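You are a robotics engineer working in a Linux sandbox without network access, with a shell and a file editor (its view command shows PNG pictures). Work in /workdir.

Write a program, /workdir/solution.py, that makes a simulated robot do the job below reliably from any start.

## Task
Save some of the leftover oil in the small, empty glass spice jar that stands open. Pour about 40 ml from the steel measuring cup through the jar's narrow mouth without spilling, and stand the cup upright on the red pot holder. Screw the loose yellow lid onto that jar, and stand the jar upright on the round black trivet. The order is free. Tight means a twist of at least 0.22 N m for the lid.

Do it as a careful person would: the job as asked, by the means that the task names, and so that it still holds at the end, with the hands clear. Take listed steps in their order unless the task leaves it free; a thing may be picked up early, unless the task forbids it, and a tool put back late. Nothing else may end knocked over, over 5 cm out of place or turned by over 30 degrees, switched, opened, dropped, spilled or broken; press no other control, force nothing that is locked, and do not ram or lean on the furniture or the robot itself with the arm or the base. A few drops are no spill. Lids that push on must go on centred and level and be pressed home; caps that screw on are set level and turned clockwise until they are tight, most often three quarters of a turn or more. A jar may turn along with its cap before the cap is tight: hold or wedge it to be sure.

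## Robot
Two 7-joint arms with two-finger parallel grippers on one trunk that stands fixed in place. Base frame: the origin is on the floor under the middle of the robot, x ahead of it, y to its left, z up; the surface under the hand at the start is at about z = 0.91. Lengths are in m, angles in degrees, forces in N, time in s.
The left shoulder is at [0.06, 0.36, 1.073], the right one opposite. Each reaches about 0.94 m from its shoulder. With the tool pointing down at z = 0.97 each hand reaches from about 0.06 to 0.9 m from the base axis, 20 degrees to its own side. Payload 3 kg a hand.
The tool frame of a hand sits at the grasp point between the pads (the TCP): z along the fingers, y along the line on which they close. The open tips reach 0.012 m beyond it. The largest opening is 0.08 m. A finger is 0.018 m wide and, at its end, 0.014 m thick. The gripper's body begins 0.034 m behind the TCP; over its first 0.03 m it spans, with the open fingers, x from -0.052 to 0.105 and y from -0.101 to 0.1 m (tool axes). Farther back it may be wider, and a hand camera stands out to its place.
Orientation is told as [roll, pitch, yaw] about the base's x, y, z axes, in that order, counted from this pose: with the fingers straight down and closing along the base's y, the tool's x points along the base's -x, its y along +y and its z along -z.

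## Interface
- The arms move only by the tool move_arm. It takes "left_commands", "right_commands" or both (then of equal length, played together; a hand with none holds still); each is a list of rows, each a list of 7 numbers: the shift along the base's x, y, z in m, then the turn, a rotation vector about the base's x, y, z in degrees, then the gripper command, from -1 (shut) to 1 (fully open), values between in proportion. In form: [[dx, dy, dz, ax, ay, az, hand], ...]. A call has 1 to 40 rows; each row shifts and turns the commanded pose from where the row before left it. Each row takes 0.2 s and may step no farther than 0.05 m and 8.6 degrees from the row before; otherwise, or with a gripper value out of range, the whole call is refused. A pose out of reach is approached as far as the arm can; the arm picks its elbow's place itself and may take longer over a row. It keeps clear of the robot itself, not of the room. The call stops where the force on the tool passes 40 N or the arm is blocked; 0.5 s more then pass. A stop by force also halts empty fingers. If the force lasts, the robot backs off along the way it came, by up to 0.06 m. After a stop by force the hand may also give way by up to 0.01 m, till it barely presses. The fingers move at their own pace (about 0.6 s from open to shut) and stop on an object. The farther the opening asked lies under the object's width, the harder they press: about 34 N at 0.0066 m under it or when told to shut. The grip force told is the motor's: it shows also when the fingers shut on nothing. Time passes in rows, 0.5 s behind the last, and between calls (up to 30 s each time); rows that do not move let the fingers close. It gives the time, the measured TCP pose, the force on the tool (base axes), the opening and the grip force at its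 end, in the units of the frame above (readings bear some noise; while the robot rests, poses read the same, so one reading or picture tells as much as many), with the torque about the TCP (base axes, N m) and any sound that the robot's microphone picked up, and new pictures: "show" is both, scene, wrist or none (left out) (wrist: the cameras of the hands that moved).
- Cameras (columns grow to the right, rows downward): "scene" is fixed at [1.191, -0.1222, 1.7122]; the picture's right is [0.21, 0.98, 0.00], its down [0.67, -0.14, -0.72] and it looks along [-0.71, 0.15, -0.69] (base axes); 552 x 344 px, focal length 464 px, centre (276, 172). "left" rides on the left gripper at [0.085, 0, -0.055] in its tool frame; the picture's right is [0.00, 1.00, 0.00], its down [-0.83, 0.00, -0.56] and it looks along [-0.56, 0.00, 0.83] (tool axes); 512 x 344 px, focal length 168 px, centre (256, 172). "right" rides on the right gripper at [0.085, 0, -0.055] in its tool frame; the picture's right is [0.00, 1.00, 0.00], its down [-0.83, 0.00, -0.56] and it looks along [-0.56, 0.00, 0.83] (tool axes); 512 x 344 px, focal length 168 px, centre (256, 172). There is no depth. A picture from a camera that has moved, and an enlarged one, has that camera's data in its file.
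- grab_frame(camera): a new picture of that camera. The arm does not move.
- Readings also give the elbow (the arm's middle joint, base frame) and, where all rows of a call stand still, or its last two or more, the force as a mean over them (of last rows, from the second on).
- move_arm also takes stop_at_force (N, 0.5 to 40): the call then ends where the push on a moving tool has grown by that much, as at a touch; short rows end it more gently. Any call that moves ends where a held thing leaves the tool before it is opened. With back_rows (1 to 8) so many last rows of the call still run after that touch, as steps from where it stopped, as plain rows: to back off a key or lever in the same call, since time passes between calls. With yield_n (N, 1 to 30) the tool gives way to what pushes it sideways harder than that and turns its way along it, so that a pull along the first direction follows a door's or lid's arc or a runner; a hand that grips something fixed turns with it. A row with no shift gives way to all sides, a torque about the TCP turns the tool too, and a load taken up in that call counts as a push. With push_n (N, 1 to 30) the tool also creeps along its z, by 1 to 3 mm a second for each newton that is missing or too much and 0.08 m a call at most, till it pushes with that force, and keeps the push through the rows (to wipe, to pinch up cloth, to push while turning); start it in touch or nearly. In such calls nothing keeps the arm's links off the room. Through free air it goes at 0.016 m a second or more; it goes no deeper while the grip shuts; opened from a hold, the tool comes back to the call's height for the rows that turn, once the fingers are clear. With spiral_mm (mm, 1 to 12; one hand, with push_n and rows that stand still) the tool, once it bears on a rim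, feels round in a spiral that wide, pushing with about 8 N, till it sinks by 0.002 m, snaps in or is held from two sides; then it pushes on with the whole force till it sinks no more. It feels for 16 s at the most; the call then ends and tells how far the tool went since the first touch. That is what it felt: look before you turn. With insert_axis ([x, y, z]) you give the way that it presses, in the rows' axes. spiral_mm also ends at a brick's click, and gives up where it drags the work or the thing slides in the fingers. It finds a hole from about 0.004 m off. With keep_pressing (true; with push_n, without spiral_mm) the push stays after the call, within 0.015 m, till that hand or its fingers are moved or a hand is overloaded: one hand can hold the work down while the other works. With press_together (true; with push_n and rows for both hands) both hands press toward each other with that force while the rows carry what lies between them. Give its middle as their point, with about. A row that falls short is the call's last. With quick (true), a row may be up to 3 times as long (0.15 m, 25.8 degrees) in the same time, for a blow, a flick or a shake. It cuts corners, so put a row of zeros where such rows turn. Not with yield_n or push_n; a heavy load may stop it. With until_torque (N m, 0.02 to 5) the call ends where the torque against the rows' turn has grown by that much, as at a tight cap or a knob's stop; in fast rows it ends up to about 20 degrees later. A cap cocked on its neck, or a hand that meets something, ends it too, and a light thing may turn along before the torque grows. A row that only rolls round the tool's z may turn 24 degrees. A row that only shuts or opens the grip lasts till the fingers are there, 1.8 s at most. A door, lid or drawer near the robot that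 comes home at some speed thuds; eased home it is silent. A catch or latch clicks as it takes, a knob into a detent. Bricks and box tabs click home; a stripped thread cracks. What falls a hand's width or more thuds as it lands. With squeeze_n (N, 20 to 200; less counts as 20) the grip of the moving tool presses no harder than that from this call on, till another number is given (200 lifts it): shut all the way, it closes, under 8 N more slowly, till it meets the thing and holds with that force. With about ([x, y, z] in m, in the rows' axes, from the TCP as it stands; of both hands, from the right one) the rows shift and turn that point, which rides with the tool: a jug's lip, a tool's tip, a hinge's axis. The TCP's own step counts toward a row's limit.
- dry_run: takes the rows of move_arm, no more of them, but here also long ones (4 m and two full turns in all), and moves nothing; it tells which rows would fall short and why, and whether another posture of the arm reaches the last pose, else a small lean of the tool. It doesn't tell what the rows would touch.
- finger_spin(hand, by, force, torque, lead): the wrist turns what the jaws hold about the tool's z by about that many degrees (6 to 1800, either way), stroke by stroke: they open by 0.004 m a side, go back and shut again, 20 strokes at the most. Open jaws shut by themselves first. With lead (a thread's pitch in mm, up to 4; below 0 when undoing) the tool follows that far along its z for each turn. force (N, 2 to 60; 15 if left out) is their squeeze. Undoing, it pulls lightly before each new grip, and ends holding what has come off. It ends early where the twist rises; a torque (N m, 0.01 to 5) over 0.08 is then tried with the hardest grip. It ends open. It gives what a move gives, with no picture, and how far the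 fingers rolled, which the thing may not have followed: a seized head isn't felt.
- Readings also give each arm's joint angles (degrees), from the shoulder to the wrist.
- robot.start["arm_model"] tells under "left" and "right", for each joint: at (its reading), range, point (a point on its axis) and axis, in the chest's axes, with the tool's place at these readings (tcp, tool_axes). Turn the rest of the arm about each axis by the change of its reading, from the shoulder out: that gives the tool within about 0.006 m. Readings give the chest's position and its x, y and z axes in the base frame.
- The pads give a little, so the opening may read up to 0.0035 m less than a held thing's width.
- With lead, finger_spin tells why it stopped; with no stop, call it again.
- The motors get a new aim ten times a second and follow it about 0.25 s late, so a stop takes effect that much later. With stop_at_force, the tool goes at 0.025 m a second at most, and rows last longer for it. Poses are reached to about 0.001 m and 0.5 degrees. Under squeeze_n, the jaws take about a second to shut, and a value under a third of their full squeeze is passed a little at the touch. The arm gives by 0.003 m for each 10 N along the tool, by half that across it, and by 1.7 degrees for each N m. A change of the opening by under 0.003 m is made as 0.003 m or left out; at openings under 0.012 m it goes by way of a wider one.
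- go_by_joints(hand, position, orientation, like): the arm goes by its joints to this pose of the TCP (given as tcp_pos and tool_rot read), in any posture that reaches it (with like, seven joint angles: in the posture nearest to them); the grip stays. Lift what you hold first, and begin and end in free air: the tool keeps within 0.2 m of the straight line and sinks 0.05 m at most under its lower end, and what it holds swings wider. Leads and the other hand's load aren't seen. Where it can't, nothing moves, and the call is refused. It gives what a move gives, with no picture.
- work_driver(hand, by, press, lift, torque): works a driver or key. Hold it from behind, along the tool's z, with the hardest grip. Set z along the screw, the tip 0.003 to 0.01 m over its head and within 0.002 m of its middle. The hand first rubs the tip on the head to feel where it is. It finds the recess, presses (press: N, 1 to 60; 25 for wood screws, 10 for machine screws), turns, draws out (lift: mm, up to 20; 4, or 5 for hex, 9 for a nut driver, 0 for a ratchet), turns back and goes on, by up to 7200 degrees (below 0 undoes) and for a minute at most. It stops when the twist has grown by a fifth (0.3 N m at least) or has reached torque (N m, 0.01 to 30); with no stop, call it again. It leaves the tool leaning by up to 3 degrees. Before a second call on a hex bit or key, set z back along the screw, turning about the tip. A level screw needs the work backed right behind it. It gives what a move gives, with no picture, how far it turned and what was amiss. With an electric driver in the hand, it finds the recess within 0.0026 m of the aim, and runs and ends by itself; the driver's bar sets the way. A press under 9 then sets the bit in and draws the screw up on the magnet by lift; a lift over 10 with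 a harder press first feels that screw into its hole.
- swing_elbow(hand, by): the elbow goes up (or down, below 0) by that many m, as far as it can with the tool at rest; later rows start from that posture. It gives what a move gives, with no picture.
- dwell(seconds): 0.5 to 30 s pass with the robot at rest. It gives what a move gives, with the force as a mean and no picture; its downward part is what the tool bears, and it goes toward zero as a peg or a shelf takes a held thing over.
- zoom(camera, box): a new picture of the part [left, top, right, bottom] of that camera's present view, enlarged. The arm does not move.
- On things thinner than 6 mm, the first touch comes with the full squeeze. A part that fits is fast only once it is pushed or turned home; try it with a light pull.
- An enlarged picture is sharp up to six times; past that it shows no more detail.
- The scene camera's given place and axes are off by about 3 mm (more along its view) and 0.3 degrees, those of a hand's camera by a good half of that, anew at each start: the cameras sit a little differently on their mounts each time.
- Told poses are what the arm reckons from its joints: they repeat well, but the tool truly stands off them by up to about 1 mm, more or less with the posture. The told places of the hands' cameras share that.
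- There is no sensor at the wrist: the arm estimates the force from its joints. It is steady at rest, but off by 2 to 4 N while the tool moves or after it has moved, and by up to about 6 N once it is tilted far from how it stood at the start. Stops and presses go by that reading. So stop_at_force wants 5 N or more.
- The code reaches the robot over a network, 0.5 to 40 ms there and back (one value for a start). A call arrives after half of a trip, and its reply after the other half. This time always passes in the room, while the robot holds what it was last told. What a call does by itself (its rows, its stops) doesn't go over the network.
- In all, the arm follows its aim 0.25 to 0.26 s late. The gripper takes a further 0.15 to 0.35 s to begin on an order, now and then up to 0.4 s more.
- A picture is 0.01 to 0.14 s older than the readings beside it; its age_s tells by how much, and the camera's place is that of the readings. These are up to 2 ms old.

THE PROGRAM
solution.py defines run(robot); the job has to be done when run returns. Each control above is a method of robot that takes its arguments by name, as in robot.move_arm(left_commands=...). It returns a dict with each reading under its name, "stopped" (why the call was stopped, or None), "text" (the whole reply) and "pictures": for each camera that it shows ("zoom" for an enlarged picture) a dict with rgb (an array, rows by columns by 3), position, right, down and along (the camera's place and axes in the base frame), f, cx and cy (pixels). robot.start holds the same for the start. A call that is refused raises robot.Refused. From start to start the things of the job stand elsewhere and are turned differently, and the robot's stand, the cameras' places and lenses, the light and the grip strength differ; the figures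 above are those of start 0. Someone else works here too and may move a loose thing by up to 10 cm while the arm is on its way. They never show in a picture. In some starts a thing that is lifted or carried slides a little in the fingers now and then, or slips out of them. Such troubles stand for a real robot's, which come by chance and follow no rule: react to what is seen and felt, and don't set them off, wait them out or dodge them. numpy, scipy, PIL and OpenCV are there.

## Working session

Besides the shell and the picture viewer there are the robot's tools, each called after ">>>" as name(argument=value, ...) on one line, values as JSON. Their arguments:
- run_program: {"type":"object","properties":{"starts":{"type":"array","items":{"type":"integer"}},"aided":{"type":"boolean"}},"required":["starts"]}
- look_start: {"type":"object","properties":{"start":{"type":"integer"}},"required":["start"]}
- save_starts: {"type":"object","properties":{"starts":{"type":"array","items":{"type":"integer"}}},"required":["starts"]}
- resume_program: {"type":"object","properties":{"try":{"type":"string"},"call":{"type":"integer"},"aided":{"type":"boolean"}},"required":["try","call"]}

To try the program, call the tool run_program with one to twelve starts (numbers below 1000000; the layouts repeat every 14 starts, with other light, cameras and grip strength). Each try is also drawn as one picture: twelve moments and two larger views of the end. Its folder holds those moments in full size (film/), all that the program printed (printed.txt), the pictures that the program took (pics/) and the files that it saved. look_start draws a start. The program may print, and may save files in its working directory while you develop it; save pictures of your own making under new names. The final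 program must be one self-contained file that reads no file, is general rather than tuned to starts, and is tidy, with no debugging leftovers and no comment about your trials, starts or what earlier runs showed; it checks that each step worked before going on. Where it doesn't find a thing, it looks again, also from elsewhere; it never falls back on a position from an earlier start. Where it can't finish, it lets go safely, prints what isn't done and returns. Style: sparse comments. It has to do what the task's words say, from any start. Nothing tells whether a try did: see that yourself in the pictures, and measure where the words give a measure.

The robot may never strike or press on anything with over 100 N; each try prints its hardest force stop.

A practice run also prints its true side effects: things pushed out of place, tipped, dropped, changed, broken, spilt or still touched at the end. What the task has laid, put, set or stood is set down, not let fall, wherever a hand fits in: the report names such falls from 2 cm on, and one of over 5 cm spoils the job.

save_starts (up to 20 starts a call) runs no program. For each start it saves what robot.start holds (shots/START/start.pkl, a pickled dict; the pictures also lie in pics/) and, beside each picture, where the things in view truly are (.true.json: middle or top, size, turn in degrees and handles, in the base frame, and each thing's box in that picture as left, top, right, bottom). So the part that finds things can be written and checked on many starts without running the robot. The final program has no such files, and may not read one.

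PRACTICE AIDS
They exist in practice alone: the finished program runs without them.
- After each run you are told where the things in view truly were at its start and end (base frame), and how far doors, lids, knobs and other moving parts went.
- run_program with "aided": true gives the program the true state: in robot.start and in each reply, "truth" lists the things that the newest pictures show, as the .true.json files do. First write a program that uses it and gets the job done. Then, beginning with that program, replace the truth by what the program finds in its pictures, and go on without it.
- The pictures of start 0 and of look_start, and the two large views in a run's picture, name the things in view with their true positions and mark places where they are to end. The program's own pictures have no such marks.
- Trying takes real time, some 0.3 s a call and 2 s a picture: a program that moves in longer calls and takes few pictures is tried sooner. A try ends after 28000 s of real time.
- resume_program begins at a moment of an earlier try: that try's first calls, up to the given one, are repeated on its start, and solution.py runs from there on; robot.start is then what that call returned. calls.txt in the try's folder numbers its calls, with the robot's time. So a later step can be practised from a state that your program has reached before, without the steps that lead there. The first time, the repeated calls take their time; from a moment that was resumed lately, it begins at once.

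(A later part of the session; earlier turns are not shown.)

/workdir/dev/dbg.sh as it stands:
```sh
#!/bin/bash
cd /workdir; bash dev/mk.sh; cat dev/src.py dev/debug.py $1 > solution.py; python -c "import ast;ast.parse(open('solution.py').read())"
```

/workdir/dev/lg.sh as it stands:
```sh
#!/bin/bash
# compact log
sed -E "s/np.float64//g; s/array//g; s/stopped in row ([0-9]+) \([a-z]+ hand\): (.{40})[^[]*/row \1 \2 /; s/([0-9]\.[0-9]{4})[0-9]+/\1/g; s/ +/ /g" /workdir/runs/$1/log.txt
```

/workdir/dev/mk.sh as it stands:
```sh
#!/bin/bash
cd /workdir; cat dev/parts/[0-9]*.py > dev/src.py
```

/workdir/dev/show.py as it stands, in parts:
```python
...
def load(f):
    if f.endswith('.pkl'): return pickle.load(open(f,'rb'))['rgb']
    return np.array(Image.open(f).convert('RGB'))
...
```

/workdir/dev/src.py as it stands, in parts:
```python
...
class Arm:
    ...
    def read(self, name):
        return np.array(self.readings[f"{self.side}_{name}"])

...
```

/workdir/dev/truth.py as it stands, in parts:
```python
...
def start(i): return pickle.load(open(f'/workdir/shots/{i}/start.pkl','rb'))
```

```bash
cd /workdir; sed -n 231,430p dev/parts/70_job.py; cat dev/debug.py
```

```text
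            self.make_room()
            self.take_cup()
            self.put_cup_down()
            require(self.cup_is_on_pad(), "the cup is not on the pot holder")

    # ---- lid and jar

    def take_lid(self, name):
        arm, foot = self.left, self.where[name]

        def room(yaw):
            fingers = [apart(foot + y * heading(yaw + 90), self.where["trivet"]) - TRIVET_R for y in (-0.054, 0.054)]
            return np.clip(min(hand_gap(foot, yaw, self.where["jar"]) - JAR_R, *fingers), 0, 0.05)

        yaws = arm.middle_yaw(foot) + np.arange(-155, 156, 5.0)
        yaw = max(yaws, key=lambda yaw: room(yaw) - 1e-5 * abs(yaw - arm.easy_yaw(foot)))
        arm.travel(foot + (LID_GRIP_Z + 0.1) * UP, yaw)
        for height in (0.035, 0.0):
            quality, foot = fit_lid(arm.look(foot + LID_Z * UP, 0.05), foot)
            require(quality > 0.45, "the lid is not where it was")
            self.where[name] = foot
            arm.move(above(foot, arm.place[2] - TABLE))
            require(arm.lower(foot[2] + LID_GRIP_Z + height), "the hand met something on its way to the lid")
        arm.open_to(0)
        require(arm.holds(LID_WIDTH), "the lid was not gripped")

    def see_held_lid(self):
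        """The foot of the lid, in the tool's frame."""
        arm = self.left
        foot = arm.place - LID_GRIP_Z * UP
        view = arm.look(foot + LID_Z / 2 * UP, 0.04)
        require(arm.holds(LID_WIDTH), "the lid slipped out of the hand")
        quality, foot = fit_lid(view, foot, 0.01, axes=arm.frame.T[[0, 2]])
        require(quality > 0.45, "the lid does not sit well in the hand")
        return arm.frame.T @ (foot - arm.place)

    def set_lid_on(self):
        """The fit is close, so the lid is tilted, hooked against the neck with its low edge, and then levelled."""
        arm, jar = self.left, self.where["jar"]
        yaw = arm.outward(jar) + 65
        arm.travel(jar + (JAR_TOP_Z + 0.025 + LID_GRIP_Z) * UP, yaw)
        held = self.see_held_lid()
        view = arm.look(jar + 0.08 * UP, 0.05)
        view.hide(arm.place + arm.frame @ held + (LID_R + 0.002) * RING + np.array([-0.001, LID_Z])[:, None, None] * UP)
        quality, jar = fit_jar(view, jar)
        require(quality > 0.4, "the jar is not under the lid")
        self.where["jar"] = jar

        def pose(outside, depth, tilt):
            lean = lean_toward(yaw + 180, tilt)
            edge = jar + (NECK_R + outside) * heading(yaw) + (JAR_TOP_Z - depth) * UP
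            return edge - orientation(yaw, lean) @ (held - [NECK_R + 0.0004, 0, 0]), yaw, lean

        arm.move(*pose(0.004, -0.004, 15))
        for stage in ((0.004, 0.0033, 15), (-0.002, 0.0033, 15), (-0.002, 0.0033, 0), (0, 0.006, 0)):
            if arm.go(*pose(*stage), step=0.001, swing=1.5, stop_at_force=7)["stopped"]:
                arm.shift(0.02 * UP)
                raise Trouble("the lid does not go over the jar's neck")
        seat = jar[2] + CAP_Z + held[2]
        require(not arm.lower(seat - 0.004, force=5) and arm.place[2] < seat + 0.005, "the lid does not seat")

    def start_thread(self):
        """Pressed down, the jar stays put while the lid is turned on far enough to carry it."""
        arm = self.left
        arm.play([[0, 0, 0, 0, 0, 0, arm.grip]] * 5, push_n=10)
        loose = arm.place[2]
        for _ in range(3):
            arm.roll(-240, 8, push_n=10)
            if arm.place[2] < loose - 0.001:
                self.capped = True
                self.where["cap"] = above(arm.place, self.where["jar"][2] - TABLE + CAP_Z)
                return
            arm.open_to(0.055)
            arm.roll(240, 16)
            arm.open_to(0)
        raise Trouble("the lid does not take the thread")

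    def twist(self):
        return (self.left.read("torque")[2] - self.right.read("torque")[2]) / 2

    def tighten(self):
        """The right hand holds the jar's body from the side, below the left hand."""
        left, right = self.left, self.right
        first_yaw = VICE_YAW - 90
        left.travel(VICE, first_yaw, **GENTLY)
        body = left.place + left.frame @ self.see_held_lid() + (BODY_GRIP_Z - CAP_Z) * UP
        along, level = heading(VICE_YAW), lean_toward(VICE_YAW, 90)
        way = [(body - 0.3 * along + 0.14 * UP, VICE_YAW, np.zeros(3)), (body - 0.16 * along + 0.05 * UP, VICE_YAW, level),
               (body - 0.06 * along, VICE_YAW, level)]
        right.travel(*way[0])
        try:
            for goal in way[1:]:
                right.move(*goal)
            require(not right.go(body, VICE_YAW, level, step=0.005, stop_at_force=8)["stopped"], "the hand met the jar")
            for _ in range(3):
                right.open_to(0)
                require(right.holds(BODY_WIDTH), "the jar's body was not gripped")
                if self.turn_until_tight(32):
                    return
                right.open_to(0.08)
                left.roll(first_yaw - left.yaw, 8)
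            raise Trouble("the lid does not get tight")
        finally:
            right.open_to(0.08)
            for goal in way[::-1]:
                right.go(*goal)

    def turn_until_tight(self, steps):
        """A light grip slips at about twice the twist needed; the readings are rough, so their excess is summed."""
        slack, excess = self.twist(), 0.0
        for _ in range(steps):
            self.left.roll(-6, 2, squeeze_n=20)
            excess = max(0, excess + self.twist() - slack - TWIST)
            if excess > 2:
                break
        self.left.shift(np.zeros(3), squeeze_n=200)
        require(self.left.holds(LID_WIDTH), "the lid slipped out of the hand")
        return excess > 2

    def cap_jar(self):
        if self.capped:
            self.find(self.left, "cap")
            self.take_lid("cap")
        else:
            self.find(self.left, "jar")
            self.find(self.left, "lid")
            self.make_room()
            self.take_lid("lid")
            self.set_lid_on()
            self.start_thread()
        self.tighten()

    def jar_is_on_trivet(self):
        trivet = self.find(self.left, "trivet")
        return apart(self.find(self.left, "cap"), trivet) < 0.045

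    def stand_jar(self):
        arm = self.left
        if not arm.holds(LID_WIDTH):
            if self.jar_is_on_trivet():
                return
            self.take_lid("cap")
        trivet = self.find(arm, "trivet")
        spot = trivet - np.clip(arm.reach(trivet) - 0.73, 0, 0.035) * heading(arm.outward(trivet))
        arm.travel(spot + (TRIVET_Z + CAP_Z + LID_GRIP_Z + 0.03) * UP, arm.yaw, **GENTLY)
        score, xy = candidates("trivet", [arm.look().hide_hand()], near=trivet)[0]
        require(score > 0.3 and apart(xy, trivet) < 0.015, "the trivet has moved")
        rest = TABLE + TRIVET_Z + CAP_Z + self.see_held_lid()[2]
        require(not arm.lower(rest - 0.005, force=5), "the trivet is not under the jar")
        self.where["cap"] = above(arm.place, TRIVET_Z + CAP_Z)
        arm.release()
        require(self.jar_is_on_trivet(), "the jar is not on the trivet")

    # ---- trouble

    def put_lid_back(self):
        """Set down what the left hand holds by the lid, where it was taken from."""
        arm = self.left
        foot = self.where["cap" if self.capped else "lid"]
        arm.travel(foot + (LID_GRIP_Z + 0.02) * UP, arm.easy_yaw(foot), **GENTLY)
        arm.lower(foot[2] + LID_GRIP_Z - 0.005, force=5)

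    def let_go(self):
        if self.right.holds(HANDLE_WIDTH):
            self.put_cup_down()
        if self.left.holds(LID_WIDTH):
            self.put_lid_back()
        for arm in (self.right, self.left):
            arm.release()
            arm.park()

    def attempt(self, step):
        for count in range(8):
            try:
                if count:
                    self.let_go()
                step()
                return True
            except Trouble as trouble:
                print(f"Trouble: {trouble}.")
        return False


def run(robot):
    job = Job(robot)
    steps = [("looking over the counter", job.survey), ("pouring the oil", job.fill_jar),
             ("standing the cup on the pot holder", job.stand_cup), ("screwing the lid on", job.cap_jar),
             ("standing the jar on the trivet", job.stand_jar), ("the last check of the cup", job.stand_cup)]
    while steps and job.attempt(steps[0][1]):
        del steps[0]
    job.attempt(job.let_go)
    print("Not done: " + ", ".join(name for name, _ in steps) + "." if steps else "Done.")


# ================= development hooks
import pickle as _pickle, time as _time
from PIL import Image as _Image
_logf = open('log.txt', 'w')
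np.set_printoptions(precision=4, suppress=True, linewidth=200)
def log(*a): print(*a, file=_logf, flush=True)
_count = [0]
def keep(view, name, **extra):
    _count[0] += 1
    white = getattr(view, '_white', 160.0)
    d = dict(rgb=np.uint8(np.clip(np.nan_to_num(view.rgb) * white + .5, 0, 255)), white=white, right=view.axes[0], down=view.axes[1], along=view.axes[2],
             position=view.position, f=view.f, cx=view.centre[0], cy=view.centre[1], **extra)
    _pickle.dump(d, open(f'{_count[0]:03d}_{name}.pkl', 'wb'))
_vi = View.__init__
def _vinit(self, picture, position=None, white=(160.0, 160.0, 160.0)):
    _vi(self, picture, position, white); self._white = np.float32(white)
View.__init__ = _vinit
def true_now(readings):
    T = {}
    for t in readings.get('truth', []):
        if 'centre' not in t: continue
        n = {'measuring cup': 'cup', 'paprika jar': 'jar', 'pot holder': 'pad'}.get(t['name'], t['name'])
        if n == 'lid' and t['centre'][1] < -0.3: continue
        if n in ('cup', 'jar', 'pad', 'lid', 'trivet'): T[n] = t
    return T
import inspect as _inspect
_look = Arm.look
_ARM = {}
def _look_kept(self, point=None, radius=None):
    v = _look(self, point, radius); _ARM[self.side] = self
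    name = _inspect.stack()[1].function
    keep(v, f'{self.side[0]}_{name}', point=point, place=self.place, frame=self.frame, mount=self.mount, yaw=self.yaw, truth=true_now(self.readings))
    log(f'[{_count[0]:03d}] t={self.readings["time"]:.0f} look {self.side} {name} at', self.place, f'yaw {self.yaw:.0f} q', np.int32(self.read('joint angles')), 'elb', self.read('elbow').round(2), {k: t['centre'] + [t['yaw'], t['tilt']] for k, t in true_now(self.readings).items() if k in ('cup', 'jar', 'lid')})
    return v
Arm.look = _look_kept
def _logged(f):
    def g(*a, **k):
        r = f(*a, **k); log('     ', f.__name__, [x for x in a if isinstance(x, (str, float, int))], '->', r); return r
    return g
CLOSE_LOOKS = {k: (_logged(v[0]), *v[1:]) for k, v in CLOSE_LOOKS.items()}
for _n in [n for n in globals() if n.startswith('fit_') and n != 'fit_edges'] + ['candidates']: globals()[_n] = _logged(globals()[_n])
_call = Arm.call
def _call_logged(self, control, **k):
    r = _call(self, control, **k)
    extra = [l for l in r['text'].split('\n') if any(w in l.lower() for w in ('sound', 'heard', 'thud', 'click', 'crack', 'short', 'left the', 'slid'))]
    if r['stopped'] or extra: log('   !!', self.side, control, r['stopped'], extra, self.place, self.read('width'))
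    return r
Arm.call = _call_logged
def _traced(cls, n):
    f = getattr(cls, n)
    def g(self, *a, **k):
        log('>>', n, [x for x in a if isinstance(x, (str, float, int))]); r = f(self, *a, **k)
        if r is not None: log('<<', n, r)
        return r
    setattr(cls, n, g)
for _n in ('find', 'free_spot', 'take_jar', 'make_room', 'take_cup', 'tip', 'pour', 'gauge_jar', 'put_cup_down', 'pad_has_moved', 'stand_cup', 'take_lid', 'see_held_lid',
           'set_lid_on', 'start_thread', 'tighten', 'turn_until_tight', 'stand_jar', 'let_go', 'put_lid_back'):
    if hasattr(Job, _n): _traced(Job, _n)
_ti = Trouble.__init__
def _tinit(self, *a):
    log('TROUBLE', *a); _ti(self, *a)
Trouble.__init__ = _tinit
def _motion(n):
    f = getattr(Arm, n)
    def g(self, *a, **k):
        r = f(self, *a, **k)
        log('       .', self.side, n, [round(float(x), 4) for x in a], k, 'at', self.place, f'yaw {self.yaw:.1f} w {float(self.read("width")):.4f} g {float(self.read("gripper_force"))} F', self.read('contact_force'),
            'Tz', self.readings['left_torque'][2], self.readings['right_torque'][2], f't={self.readings["time"]:.0f}')
        return r
    setattr(Arm, n, g)
for _n in ('roll', 'lower', 'open_to'): _motion(_n)
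_swing = Arm.swing
def _swing_logged(self, place, yaw):
    q = np.int32(self.read('joint angles')); _swing(self, place, yaw)
    log('       ~ swing', self.side, q, '->', np.int32(self.read('joint angles')), self.place, f'yaw {self.yaw:.0f} want {yaw:.0f} t={self.readings["time"]:.0f}')
Arm.swing = _swing_logged
_gauge = Job.gauge_jar
def _gauge_logged(self):
    log('IN_JAR by cup', self.in_jar); _gauge(self)
Job.gauge_jar = _gauge_logged
def resumed(robot):
    robot.start['pictures'] = {s: robot.grab_frame(camera=s)['pictures'][s] for s in ('left', 'right')}
    return Job(robot)
```

```bash
cd /workdir; bash dev/dbg.sh dev/p_perturb.py; wc -l solution.py; ls runs | tail -5; du -sh runs; df -h . | tail -1
```

```text
1285 solution.py
031_start35
031_start36
031_start37
031_start38
031_start39
3.6G	runs
/dev/vda        252G  5.7G   76G   7% /
```

>>> run_program(starts=[36,35,28,29,30,31,32,33], aided=true)

```text
start 36: the program ran to its end; ended at 465 s after 280 calls; force stops 0; side effects: none; picture: runs/032_start36/film.png
truly, at the start (base frame, m): measuring cup middle [0.487, -0.132, 0.936], turned 3.0 degrees; paprika jar middle [0.564, 0.04, 0.96], turned -96.0 degrees; pot holder middle [0.58, -0.29, 0.916], turned 90.0 degrees; trivet top [0.623, 0.274, 0.928], turned 152.0 degrees; trivet middle [0.623, 0.274, 0.919], turned 152.0 degrees; lid middle [0.54, -0.43, 1.004], turned 90.0 degrees; lid middle [0.52, 0.12, 0.919], turned 90.0 degrees
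truly, at the end (base frame, m): measuring cup middle [0.599, -0.247, 0.947], turned 75.0 degrees; paprika jar middle [0.623, 0.271, 0.978], turned 94.0 degrees; pot holder middle [0.58, -0.29, 0.916], turned 90.0 degrees; trivet top [0.623, 0.274, 0.928], turned 152.0 degrees; lid middle [0.54, -0.43, 1.004], turned 90.0 degrees; pepper mill middle [0.48, -0.65, 1.0], turned 90.0 degrees; salt shaker middle [0.53, -0.57, 0.954], turned 90.0 degrees; oregano jar middle [0.54, -0.43, 0.96], turned 90.0 degrees
truly, parts that move: heat dial turns from 0 (shut) to 180 (open) degrees: 0 at the start, 0 to 0 on the way, 0 at the end; kitchen timer's dial turns from 0 (shut) to 355 (open) degrees: 0 at the start, 0 to 0 on the way, 0 at the end
Trouble: the lid is not where it was.
Done.

start 35: the program ran to its end; ended at 453 s after 240 calls; force stops 0; side effects: none; picture: runs/032_start35/film.png
truly, at the start (base frame, m): measuring cup middle [0.551, -0.08, 0.936], turned -68.0 degrees; paprika jar middle [0.699, -0.009, 0.96], turned -30.0 degrees; pot holder middle [0.63, -0.29, 0.916], turned 90.0 degrees; trivet top [0.798, 0.217, 0.928], turned 83.0 degrees; lid middle [0.59, -0.43, 1.004], turned 90.0 degrees; oregano jar middle [0.59, -0.43, 0.96], turned 90.0 degrees; lid middle [0.57, 0.12, 0.919], turned 90.0 degrees; salt shaker middle [0.58, -0.57, 0.954], turned 90.0 degrees
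truly, at the end (base frame, m): measuring cup middle [0.645, -0.223, 0.947], turned 75.0 degrees; paprika jar middle [0.777, 0.221, 0.978], turned 169.0 degrees; pot holder middle [0.63, -0.29, 0.916], turned 90.0 degrees; trivet top [0.798, 0.217, 0.928], turned 83.0 degrees; pepper mill middle [0.53, -0.65, 1.0], turned 90.0 degrees; lid middle [0.59, -0.43, 1.004], turned 90.0 degrees; salt shaker middle [0.58, -0.57, 0.954], turned 90.0 degrees; oregano jar middle [0.59, -0.43, 0.96], turned 90.0 degrees
truly, parts that move: heat dial turns from 0 (shut) to 180 (open) degrees: 0 at the start, 0 to 0 on the way, 0 at the end; kitchen timer's dial turns from 0 (shut) to 355 (open) degrees: 0 at the start, 0 to 0 on the way, 0 at the end
Done.

start 28: the program ran to its end; ended at 626 s after 356 calls; force stops 0; side effects: none; picture: runs/032_start28/film.png
truly, at the start (base frame, m): measuring cup middle [0.466, -0.008, 0.936], turned -79.0 degrees; paprika jar middle [0.683, 0.045, 0.96], turned 35.0 degrees; pot holder middle [0.484, -0.272, 0.916], turned -13.0 degrees; trivet top [0.718, 0.281, 0.928], turned 23.0 degrees; lid middle [0.54, -0.43, 1.004], turned 90.0 degrees; trivet middle [0.718, 0.281, 0.919], turned 23.0 degrees; lid middle [0.52, 0.12, 0.919], turned 90.0 degrees; oregano jar middle [0.54, -0.43, 0.96], turned 90.0 degrees; heat dial middle [0.956, -0.226, 0.978], turned to 0.0 degrees (shut 0.0, open 180.0); stoneware crock middle [1.0, -0.1, 1.043], turned -19.0 degrees
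truly, at the end (base frame, m): measuring cup middle [0.487, -0.214, 0.946], turned 75.0 degrees; paprika jar middle [0.722, 0.277, 0.978], turned -115.0 degrees; pot holder middle [0.484, -0.272, 0.916], turned -13.0 degrees; trivet top [0.718, 0.281, 0.928], turned 23.0 degrees; lid middle [0.54, -0.43, 1.004], turned 90.0 degrees; pepper mill middle [0.48, -0.65, 1.0], turned 90.0 degrees; salt shaker middle [0.53, -0.57, 0.954], turned 90.0 degrees; oregano jar middle [0.54, -0.43, 0.96], turned 90.0 degrees
truly, parts that move: heat dial turns from 0 (shut) to 180 (open) degrees: 0 at the start, 0 to 0 on the way, 0 at the end; kitchen timer's dial turns from 0 (shut) to 355 (open) degrees: 0 at the start, 0 to 0 on the way, 0 at the end
Trouble: the jar is not under the cup.
Trouble: the trivet has moved.
Done.

start 29: the program ran to its end; ended at 556 s after 331 calls; force stops 0; side effects: none; picture: runs/032_start29/film.png
truly, at the start (base frame, m): measuring cup middle [0.679, -0.052, 0.936], turned 1.0 degrees; paprika jar middle [0.525, 0.224, 0.96], turned -126.0 degrees; pot holder middle [0.58, -0.29, 0.916], turned 90.0 degrees; trivet top [0.754, 0.271, 0.928], turned 148.0 degrees; lid middle [0.54, -0.43, 1.004], turned 90.0 degrees; oregano jar middle [0.54, -0.43, 0.96], turned 90.0 degrees; lid middle [0.52, 0.12, 0.919], turned 90.0 degrees; trivet middle [0.754, 0.271, 0.919], turned 148.0 degrees
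truly, at the end (base frame, m): measuring cup middle [0.601, -0.247, 0.947], turned 75.0 degrees; paprika jar middle [0.756, 0.269, 0.978], turned 52.0 degrees; pot holder middle [0.58, -0.29, 0.916], turned 90.0 degrees; trivet top [0.754, 0.271, 0.928], turned 148.0 degrees; lid middle [0.5, -0.75, 1.087], turned 90.0 degrees; lid middle [0.54, -0.43, 1.004], turned 90.0 degrees; pepper mill middle [0.48, -0.65, 1.0], turned 90.0 degrees; salt shaker middle [0.53, -0.57, 0.954], turned 90.0 degrees; oregano jar middle [0.54, -0.43, 0.96], turned 90.0 degrees; hot sauce bottle middle [0.5, -0.75, 1.001], turned 90.0 degrees
truly, parts that move: heat dial turns from 0 (shut) to 180 (open) degrees: 0 at the start, 0 to 0 on the way, 0 at the end; kitchen timer's dial turns from 0 (shut) to 355 (open) degrees: 0 at the start, 0 to 0 on the way, 0 at the end
Trouble: the jar is not where it was.
Trouble: the lid is not where it was.
Done.

start 30: the program ran to its end; ended at 542 s after 332 calls; force stops 0; side effects: none; picture: runs/032_start30/film.png
truly, at the start (base frame, m): measuring cup middle [0.684, -0.072, 0.936], turned -105.0 degrees; paprika jar middle [0.439, -0.032, 0.96], turned 164.0 degrees; pot holder middle [0.58, -0.34, 0.916], turned 90.0 degrees; trivet top [0.703, 0.206, 0.928], turned -98.0 degrees; lid middle [0.54, -0.48, 1.004], turned 90.0 degrees; oregano jar middle [0.54, -0.48, 0.96], turned 90.0 degrees; lid middle [0.52, 0.07, 0.919], turned 90.0 degrees
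truly, at the end (base frame, m): measuring cup middle [0.601, -0.296, 0.947], turned 75.0 degrees; paprika jar middle [0.708, 0.207, 0.978], turned 4.0 degrees; pot holder middle [0.58, -0.34, 0.916], turned 90.0 degrees; trivet top [0.703, 0.206, 0.928], turned -98.0 degrees; lid middle [0.54, -0.48, 1.004], turned 90.0 degrees; pepper mill middle [0.48, -0.7, 1.0], turned 90.0 degrees; oregano jar middle [0.54, -0.48, 0.96], turned 90.0 degrees; salt shaker middle [0.53, -0.62, 0.954], turned 90.0 degrees
truly, parts that move: heat dial turns from 0 (shut) to 180 (open) degrees: 0 at the start, 0 to 0 on the way, 0 at the end; kitchen timer's dial turns from 0 (shut) to 355 (open) degrees: 0 at the start, 0 to 0 on the way, 0 at the end
Trouble: the cup is not where it was.
Trouble: the lid is not where it was.
Trouble: the jar is not under the lid.
Done.

start 31: the program ran to its end; ended at 651 s after 387 calls; force stops 0; side effects: none; picture: runs/032_start31/film.png
truly, at the start (base frame, m): measuring cup middle [0.406, 0.008, 0.936], turned 162.0 degrees; paprika jar middle [0.386, 0.151, 0.96], turned 133.0 degrees; pot holder middle [0.484, -0.213, 0.916], turned -17.0 degrees; trivet top [0.629, 0.232, 0.928], turned -59.0 degrees; trivet middle [0.629, 0.232, 0.919], turned -59.0 degrees; lid middle [0.47, 0.12, 0.919], turned 90.0 degrees
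truly, at the end (base frame, m): measuring cup middle [0.491, -0.179, 0.946], turned 75.0 degrees; paprika jar middle [0.632, 0.235, 0.978], turned -53.0 degrees; pot holder middle [0.484, -0.213, 0.916], turned -17.0 degrees; trivet top [0.629, 0.232, 0.928], turned -59.0 degrees; lid middle [0.49, -0.43, 1.004], turned 90.0 degrees; pepper mill middle [0.43, -0.65, 1.0], turned 90.0 degrees; salt shaker middle [0.48, -0.57, 0.954], turned 90.0 degrees; oregano jar middle [0.49, -0.43, 0.96], turned 90.0 degrees
truly, parts that move: heat dial turns from 0 (shut) to 180 (open) degrees: 0 at the start, 0 to 0 on the way, 0 at the end; kitchen timer's dial turns from 0 (shut) to 355 (open) degrees: 0 at the start, 0 to 0 on the way, 0 at the end
Trouble: the cup is not where it was.
Trouble: the cup has moved.
Trouble: the jar is not under the cup.
Done.

start 32: the program ran to its end; ended at 527 s after 312 calls; force stops 0; side effects: none; picture: runs/032_start32/film.png
truly, at the start (base frame, m): measuring cup middle [0.442, 0.011, 0.936], turned 46.0 degrees; paprika jar middle [0.57, 0.062, 0.96], turned 164.0 degrees; pot holder middle [0.53, -0.24, 0.916], turned 90.0 degrees; trivet top [0.563, 0.347, 0.928], turned -110.0 degrees; trivet middle [0.563, 0.347, 0.919], turned -110.0 degrees; lid middle [0.49, -0.38, 1.004], turned 90.0 degrees; lid middle [0.47, 0.17, 0.919], turned 90.0 degrees; oregano jar middle [0.49, -0.38, 0.96], turned 90.0 degrees
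truly, at the end (base frame, m): measuring cup middle [0.549, -0.197, 0.947], turned 75.0 degrees; paprika jar middle [0.564, 0.349, 0.978], turned -10.0 degrees; pot holder middle [0.53, -0.24, 0.916], turned 90.0 degrees; trivet top [0.563, 0.347, 0.928], turned -110.0 degrees; lid middle [0.45, -0.7, 1.087], turned 90.0 degrees; pepper mill middle [0.43, -0.6, 1.0], turned 90.0 degrees; lid middle [0.49, -0.38, 1.004], turned 90.0 degrees; salt shaker middle [0.48, -0.52, 0.954], turned 90.0 degrees; hot sauce bottle middle [0.45, -0.7, 1.001], turned 90.0 degrees; lid middle [0.564, 0.349, 1.022], turned 101.0 degrees; oregano jar middle [0.49, -0.38, 0.96], turned 90.0 degrees
truly, parts that move: heat dial turns from 0 (shut) to 180 (open) degrees: 0 at the start, 0 to 0 on the way, 0 at the end; kitchen timer's dial turns from 0 (shut) to 355 (open) degrees: 0 at the start, 0 to 0 on the way, 0 at the end
Trouble: the trivet has moved.
Trouble: stopped in row 2 (left hand): the held thing left the tool.
Done.

start 33: the program ran to its end; ended at 627 s after 405 calls; force stops 0; side effects: none; picture: runs/032_start33/film.png
truly, at the start (base frame, m): measuring cup middle [0.603, -0.022, 0.936], turned -140.0 degrees; paprika jar middle [0.794, 0.037, 0.96], turned -112.0 degrees; pot holder middle [0.63, -0.29, 0.916], turned 90.0 degrees; trivet top [0.729, 0.235, 0.928], turned -13.0 degrees; lid middle [0.59, -0.43, 1.004], turned 90.0 degrees; oregano jar middle [0.59, -0.43, 0.96], turned 90.0 degrees; lid middle [0.57, 0.12, 0.919], turned 90.0 degrees; trivet middle [0.729, 0.235, 0.919], turned -13.0 degrees; salt shaker middle [0.58, -0.57, 0.954], turned 90.0 degrees
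truly, at the end (base frame, m): measuring cup middle [0.645, -0.243, 0.947], turned 75.0 degrees; paprika jar middle [0.735, 0.231, 0.978], turned 92.0 degrees; pot holder middle [0.63, -0.29, 0.916], turned 90.0 degrees; trivet top [0.729, 0.235, 0.928], turned -13.0 degrees; lid middle [0.55, -0.75, 1.087], turned 90.0 degrees; pepper mill middle [0.53, -0.65, 1.0], turned 90.0 degrees; lid middle [0.59, -0.43, 1.004], turned 90.0 degrees; salt shaker middle [0.58, -0.57, 0.954], turned 90.0 degrees; oregano jar middle [0.59, -0.43, 0.96], turned 90.0 degrees; hot sauce bottle middle [0.55, -0.75, 1.001], turned 90.0 degrees
truly, parts that move: heat dial turns from 0 (shut) to 180 (open) degrees: 0 at the start, 0 to 0 on the way, 0 at the end; kitchen timer's dial turns from 0 (shut) to 355 (open) degrees: 0 at the start, 0 to 0 on the way, 0 at the end
Trouble: the jar is not where it was.
Trouble: the cup is not where it was.
Trouble: the trivet has moved.
Done.
```

```bash
cd /workdir; for s in 36 35 28 29 30 31 32 33; do echo "=== $s"; bash dev/lg.sh 032_start$s | grep -E -A3 "^>> pad_has_moved" | grep -E "candidates|<<" | cut -c1-200;  bash dev/lg.sh 032_start$s | grep -E "PERTURB|TROUBLE|!!|IN_JAR|fit_jar_oil" | cut -c1-220; done
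```

```text
=== 36
 candidates ['pad'] -> [(0.6763, ([ 0.5925, -0.2875])), (0.4450, ([ 0.59 , -0.2375])), (0.4018, ([ 0.635, -0.26 ]))]
IN_JAR by cup 39.5000
 fit_jar_oil [] -> (0.8736, (41.2239))
PERTURB take_lid lid [0.5216 0.1201 0.91 ] -> [0.5123 0.0697 0.91 ]
TROUBLE the lid is not where it was
 !! left move_arm row 3 the force on the tool changed by as much [] [0.5657 0.0407 1.0132] 0.0381
 !! left move_arm row 8 the force on the tool changed by as much [] [0.6247 0.2705 1.0286] 0.0381
=== 35
 candidates ['pad'] -> [(0.6561, ([ 0.64 , -0.2875])), (0.4422, ([ 0.6675, -0.245 ])), (0.4081, ([ 0.6025, -0.3225]))]
PERTURB put_cup_down pad [ 0.6375 -0.285 0.91 ] -> [ 0.6335 -0.2629 0.91 ]
IN_JAR by cup 39.4999
 fit_jar_oil [] -> (0.7678, (40.7150))
 !! left move_arm row 3 the force on the tool changed by as much [] [ 0.6985 -0.0088 1.0132] 0.0384
 !! left move_arm row 7 the force on the tool changed by as much [] [0.7772 0.2209 1.0285] 0.0384
=== 28
 candidates ['pad'] -> [(0.6568, ([ 0.485, -0.28 ])), (0.4546, ([ 0.5125, -0.3225])), (0.4418, ([ 0.4625, -0.235 ]))]
 candidates ['pad'] -> [(0.6468, ([ 0.485, -0.28 ])), (0.4411, ([ 0.4625, -0.235 ])), (0.4299, ([ 0.5125, -0.3225]))]
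PERTURB pour jar [0.6832 0.0447 0.91 ] -> [0.6695 0.0248 0.91 ]
TROUBLE the jar is not under the cup
PERTURB put_cup_down pad [ 0.48 -0.28 0.91] -> [ 0.4758 -0.2536 0.91 ]
 !! right move_arm row 9 the force on the tool changed by as much [] [ 0.4899 -0.2014 0.9703] 0.0165
IN_JAR by cup 39.5000
 fit_jar_oil [] -> (0.8318, (40.7150))
PERTURB cap_jar lid [0.5175 0.1175 0.91 ] -> [0.5734 0.1258 0.91 ]
 !! left move_arm row 3 the force on the tool changed by as much [] [0.6829 0.0453 1.0129] 0.0381
PERTURB stand_jar trivet [0.71 0.2775 0.91 ] -> [0.763 0.2643 0.91 ]
PERTURB found trivet [0.6942 0.3727 0.91 ]
TROUBLE the trivet has moved
 !! left move_arm row 6 the force on the tool changed by as much [] [0.6846 0.045 1.0102] 0.0381
 !! left move_arm row 8 the force on the tool changed by as much [] [0.7225 0.2777 1.0278] 0.0384
=== 29
 candidates ['pad'] -> [(0.6744, ([ 0.5925, -0.2925])), (0.4579, ([ 0.595 , -0.2425])), (0.3903, ([ 0.6375, -0.27 ]))]
PERTURB fill_jar jar [0.5225 0.22 0.91 ] -> [0.4602 0.1831 0.91 ]
PERTURB take_jar jar [0.5253 0.2234 0.91 ] -> [0.5856 0.2075 0.91 ]
TROUBLE the jar is not where it was
 !! left move_arm row 3 the force on the tool changed by as much [] [0.6501 0.1597 1.0057] 0.0324
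IN_JAR by cup 39.5000
 fit_jar_oil [] -> (0.8303, (41.7329))
PERTURB take_lid lid [0.5199 0.1209 0.91 ] -> [0.5081 0.0461 0.91 ]
TROUBLE the lid is not where it was
 !! left move_arm row 3 the force on the tool changed by as much [] [0.6502 0.1597 1.0133] 0.0382
 !! left move_arm row 8 the force on the tool changed by as much [] [0.7579 0.2678 1.0288] 0.0382
=== 30
 candidates ['pad'] -> [(0.6655, ([ 0.595, -0.34 ])), (0.4612, ([ 0.6175, -0.295 ])), (0.3873, ([ 0.5675, -0.2975]))]
PERTURB take_cup cup [ 0.695 -0.0313 0.91 ] -> [ 0.7388 -0.0625 0.91 ]
TROUBLE the cup is not where it was
IN_JAR by cup 39.4999
 fit_jar_oil [] -> (0.7861, (40.7150))
PERTURB take_lid lid [0.5213 0.0698 0.91 ] -> [0.4263 0.0979 0.91 ]
TROUBLE the lid is not where it was
PERTURB set_lid_on jar [ 0.4403 -0.032 0.91 ] -> [0.4113 0.0055 0.91 ]
TROUBLE the jar is not under the lid
 !! left move_arm row 6 the force on the tool changed by as much [] [0.5207 0.0683 0.9243] 0.038
 !! left move_arm row 3 the force on the tool changed by as much [] [ 0.4402 -0.0318 1.0122] 0.038
 !! left move_arm row 8 the force on the tool changed by as much [] [0.7084 0.2068 1.0281] 0.038
=== 31
 candidates ['pad'] -> [(0.6476, ([ 0.4825, -0.2175])), (0.3998, ([ 0.46 , -0.1725])), (0.3921, ([ 0.5275, -0.195 ]))]
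 candidates ['pad'] -> [(0.6384, ([ 0.485 , -0.2175])), (0.4053, ([ 0.4625, -0.1725])), (0.3783, ([ 0.44, -0.24]))]
 !! left move_arm row 6 the force on the tool changed by as much [] [0.5703 0.0397 1.0046] 0.0324
PERTURB take_cup cup [ 0.4453 -0.0063 0.91 ] -> [ 0.4921 -0.0321 0.91 ]
TROUBLE the cup is not where it was
TROUBLE the cup has moved
PERTURB pour jar [0.5702 0.0397 0.91 ] -> [0.6424 0.105 0.91 ]
TROUBLE the jar is not under the cup
IN_JAR by cup 39.5000
 fit_jar_oil [] -> (0.7432, (39.1882))
 !! left move_arm row 3 the force on the tool changed by as much [] [0.5689 0.0388 1.014 ] 0.0381
PERTURB stand_jar trivet [0.625 0.2275 0.91 ] -> [0.61 0.2692 0.91 ]
 !! left move_arm row 8 the force on the tool changed by as much [] [0.6304 0.2303 1.0292] 0.038
=== 32
 candidates ['pad'] -> [(0.6580, ([ 0.54 , -0.235])), (0.4053, ([ 0.5775, -0.27 ])), (0.3930, ([ 0.5025, -0.2 ]))]
IN_JAR by cup 39.4999
 fit_jar_oil [] -> (0.7642, (40.2061))
 !! left move_arm row 3 the force on the tool changed by as much [] [0.5685 0.0617 1.013 ] 0.0381
PERTURB found trivet [0.4906 0.3153 0.91 ]
TROUBLE the trivet has moved
 !! left move_arm row 5 the force on the tool changed by as much [] [0.5697 0.0601 1.0107] 0.0381
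 !! left move_arm row 2 the held thing left the tool; the comman ['stopped in row 2 (left hand): the held thing left the tool; the commanded pose is now the measured one'] [0.5718 0.0597 1.0796] 0.0
TROUBLE stopped in row 2 (left hand): the held thing left the tool
 !! left move_arm row 8 the force on the tool changed by as much [] [0.5655 0.3496 1.028 ] 0.0382
=== 33
 candidates ['pad'] -> [(0.6576, ([ 0.64 , -0.285])), (0.4365, ([ 0.675 , -0.2475])), (0.4041, ([ 0.6025, -0.32 ]))]
PERTURB take_jar jar [0.7938 0.0366 0.91 ] -> [ 0.7918 -0.0173 0.91 ]
TROUBLE the jar is not where it was
 !! left move_arm row 3 the force on the tool changed by as much [] [0.7096 0.0799 1.0054] 0.0333
PERTURB take_cup cup [0.6353 0.0045 0.91 ] -> [ 0.716 -0.0149 0.91 ]
TROUBLE the cup is not where it was
IN_JAR by cup 39.5000
 fit_jar_oil [] -> (0.7854, (39.6971))
 !! left move_arm row 3 the force on the tool changed by as much [] [0.7069 0.0793 1.0128] 0.0386
PERTURB found trivet [0.6926 0.181 0.91 ]
TROUBLE the trivet has moved
 !! left move_arm row 6 the force on the tool changed by as much [] [0.7086 0.0784 1.0106] 0.0383
 !! left move_arm row 7 the force on the tool changed by as much [] [0.7349 0.2316 1.0287] 0.0386
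```

```bash
cd /workdir; bash dev/mk.sh; python - <<'E'
import ast,re
src=open('dev/src.py').read()
t=ast.parse(src)
names=set()
for n in ast.walk(t):
    if isinstance(n,(ast.FunctionDef,ast.ClassDef)): names.add(n.name)
for n in t.body:
    if isinstance(n,ast.Assign):
        for x in ast.walk(n.targets[0]):
            if isinstance(x,ast.Name): names.add(x.id)
    if isinstance(n,(ast.Import,ast.ImportFrom)):
        for a in n.names: names.add(a.asname or a.name)
for n in sorted(names):
    c=len(re.findall(r'\b'+n+r'\b',src))
    if c<2: print('unused',n)
print('lines',src.count('\n'),'max',max(map(len,src.split('\n'))), 'long', sum(len(l)>120 for l in src.split('\n')))
print([i for i,l in enumerate(src.split('\n')) if l.rstrip()!=l])
print([src[:m.start()].count('\n') for m in re.finditer(r'\n{4,}',src)])
for i,l in enumerate(src.split('\n')):
    if len(l)>120: print(i+1,len(l),l)
E
python -m pyflakes dev/src.py 2>&1 | head
```

```text
lines 1171 max 126 long 8
[]
[658]
248 123 SCORES = {"lid": lid_score, "cap": cap_score, "pad": pad_score, "trivet": trivet_score, "cup": cup_score, "jar": jar_score}
259 125     total[(GRID[..., 0] < 0.28) | (across > 0.25) | (across < -0.5) | (np.linalg.norm(GRID - shoulder, axis=-1) > 0.92)] = -1
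324 126     return fit_edges(view, view.light, lambda at: [outline(view, JAR_SHAPE, at, 0.058), shoulder_band(view, at)], foot, reach)
358 125     bend, *beside = (np.ptp(patch(rings, off + np.linspace(-0.005, 0.005, 6)).mean(1), axis=0) for off in (0, -0.015, 0.015))
422 124         inside = np.r_[(depths > 0.001) & (depths < CUP_DEPTH - 0.003), np.linalg.norm(floor, axis=1) < CUP_FLOOR_R - 0.003]
551 126         lead_in = [(self.place + share * (place - self.place), turn(swing, share) @ self.frame) for share in np.arange(4) / 4]
880 123         require(not reply["stopped"] and miss < (0.004 if self.aimed else 0.015), "the cup could not be held over the jar")
1067 123         way = [(body - 0.3 * along + 0.14 * UP, VICE_YAW, np.zeros(3)), (body - 0.16 * along + 0.05 * UP, VICE_YAW, level),
python3.13: No module named pyflakes
```

View /workdir/runs/032_start32/film.png

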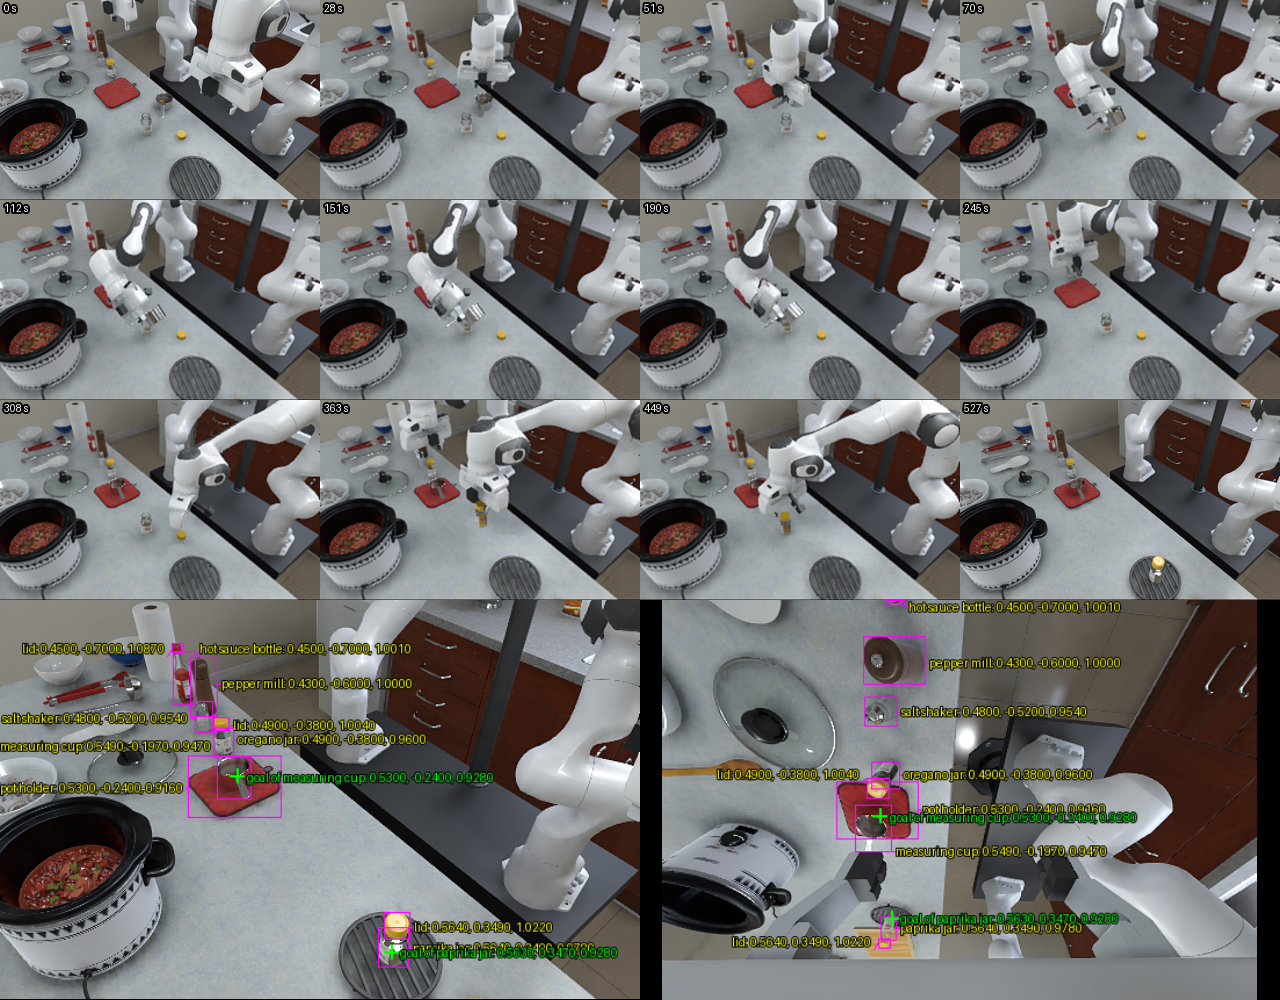

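```bash
cd /workdir; cat dev/ed.py; python - <<'E'
import json,glob
f=sorted(glob.glob('shots/*/pics/*scene.true.json'))[:1] or sorted(glob.glob('shots/**/*.true.json',recursive=True))[:1]
d=json.load(open(f[0]))
for t in (d if isinstance(d,list) else d.get('things',d)):
    if t['name'] in('pot holder','measuring cup','trivet','paprika jar'): print(t)
E
sed -n 655,665p dev/src.py
```

```text
def sub(p, old, new):
    s=open(p).read(); assert s.count(old)==1,(p,old,s.count(old)); open(p,'w').write(s.replace(old,new))
def between(p,a,b,new):
    s=open(p).read(); i=s.index(a); j=s.index(b,i); open(p,'w').write(s[:i]+new+s[j:])
B,V,S,F,O,A,N,J=[f'/workdir/dev/parts/{n}.py' for n in ('10_base','20_view','30_survey','40_fits','45_oil','50_arm','60_bench','70_job')]
{'name': 'measuring cup', 'centre': [0.466, -0.008, 0.936], 'size': [0.165, 0.078, 0.052], 'yaw': -79.0, 'tilt': 0, 'foot_top_z': [0.91, 0.962], 'handles': [[0.475, -0.055, 0.96]], 'box': [223, 171, 293, 210]}
{'name': 'paprika jar', 'centre': [0.683, 0.045, 0.96], 'size': [0.043, 0.043, 0.1], 'yaw': 35.0, 'tilt': 0, 'foot_top_z': [0.91, 1.01], 'box': [293, 241, 316, 287]}
{'name': 'pot holder', 'centre': [0.484, -0.272, 0.916], 'size': [0.182, 0.201, 0.012], 'yaw': -13.0, 'tilt': 0, 'foot_top_z': [0.91, 0.922], 'box': [84, 194, 189, 263]}
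{'name': 'trivet', 'top': [0.718, 0.281, 0.928], 'size': [0.122, 0.122], 'yaw': 23.0}
{'name': 'trivet', 'centre': [0.718, 0.281, 0.919], 'size': [0.18, 0.18, 0.018], 'yaw': 23.0, 'tilt': 0, 'foot_top_z': [0.91, 0.928], 'box': [376, 233, 469, 309]}
        self.call("dwell", seconds=0.5)
        picture = self.picture(self.side)
        self.mount = CAMERA_PLACE + camera_offset(picture, float(self.read("width")))
        self.white = counter_colour(picture)
        return self.view_of(picture).hide_hand()




# ---------------------------------------------------------------- finding things
```

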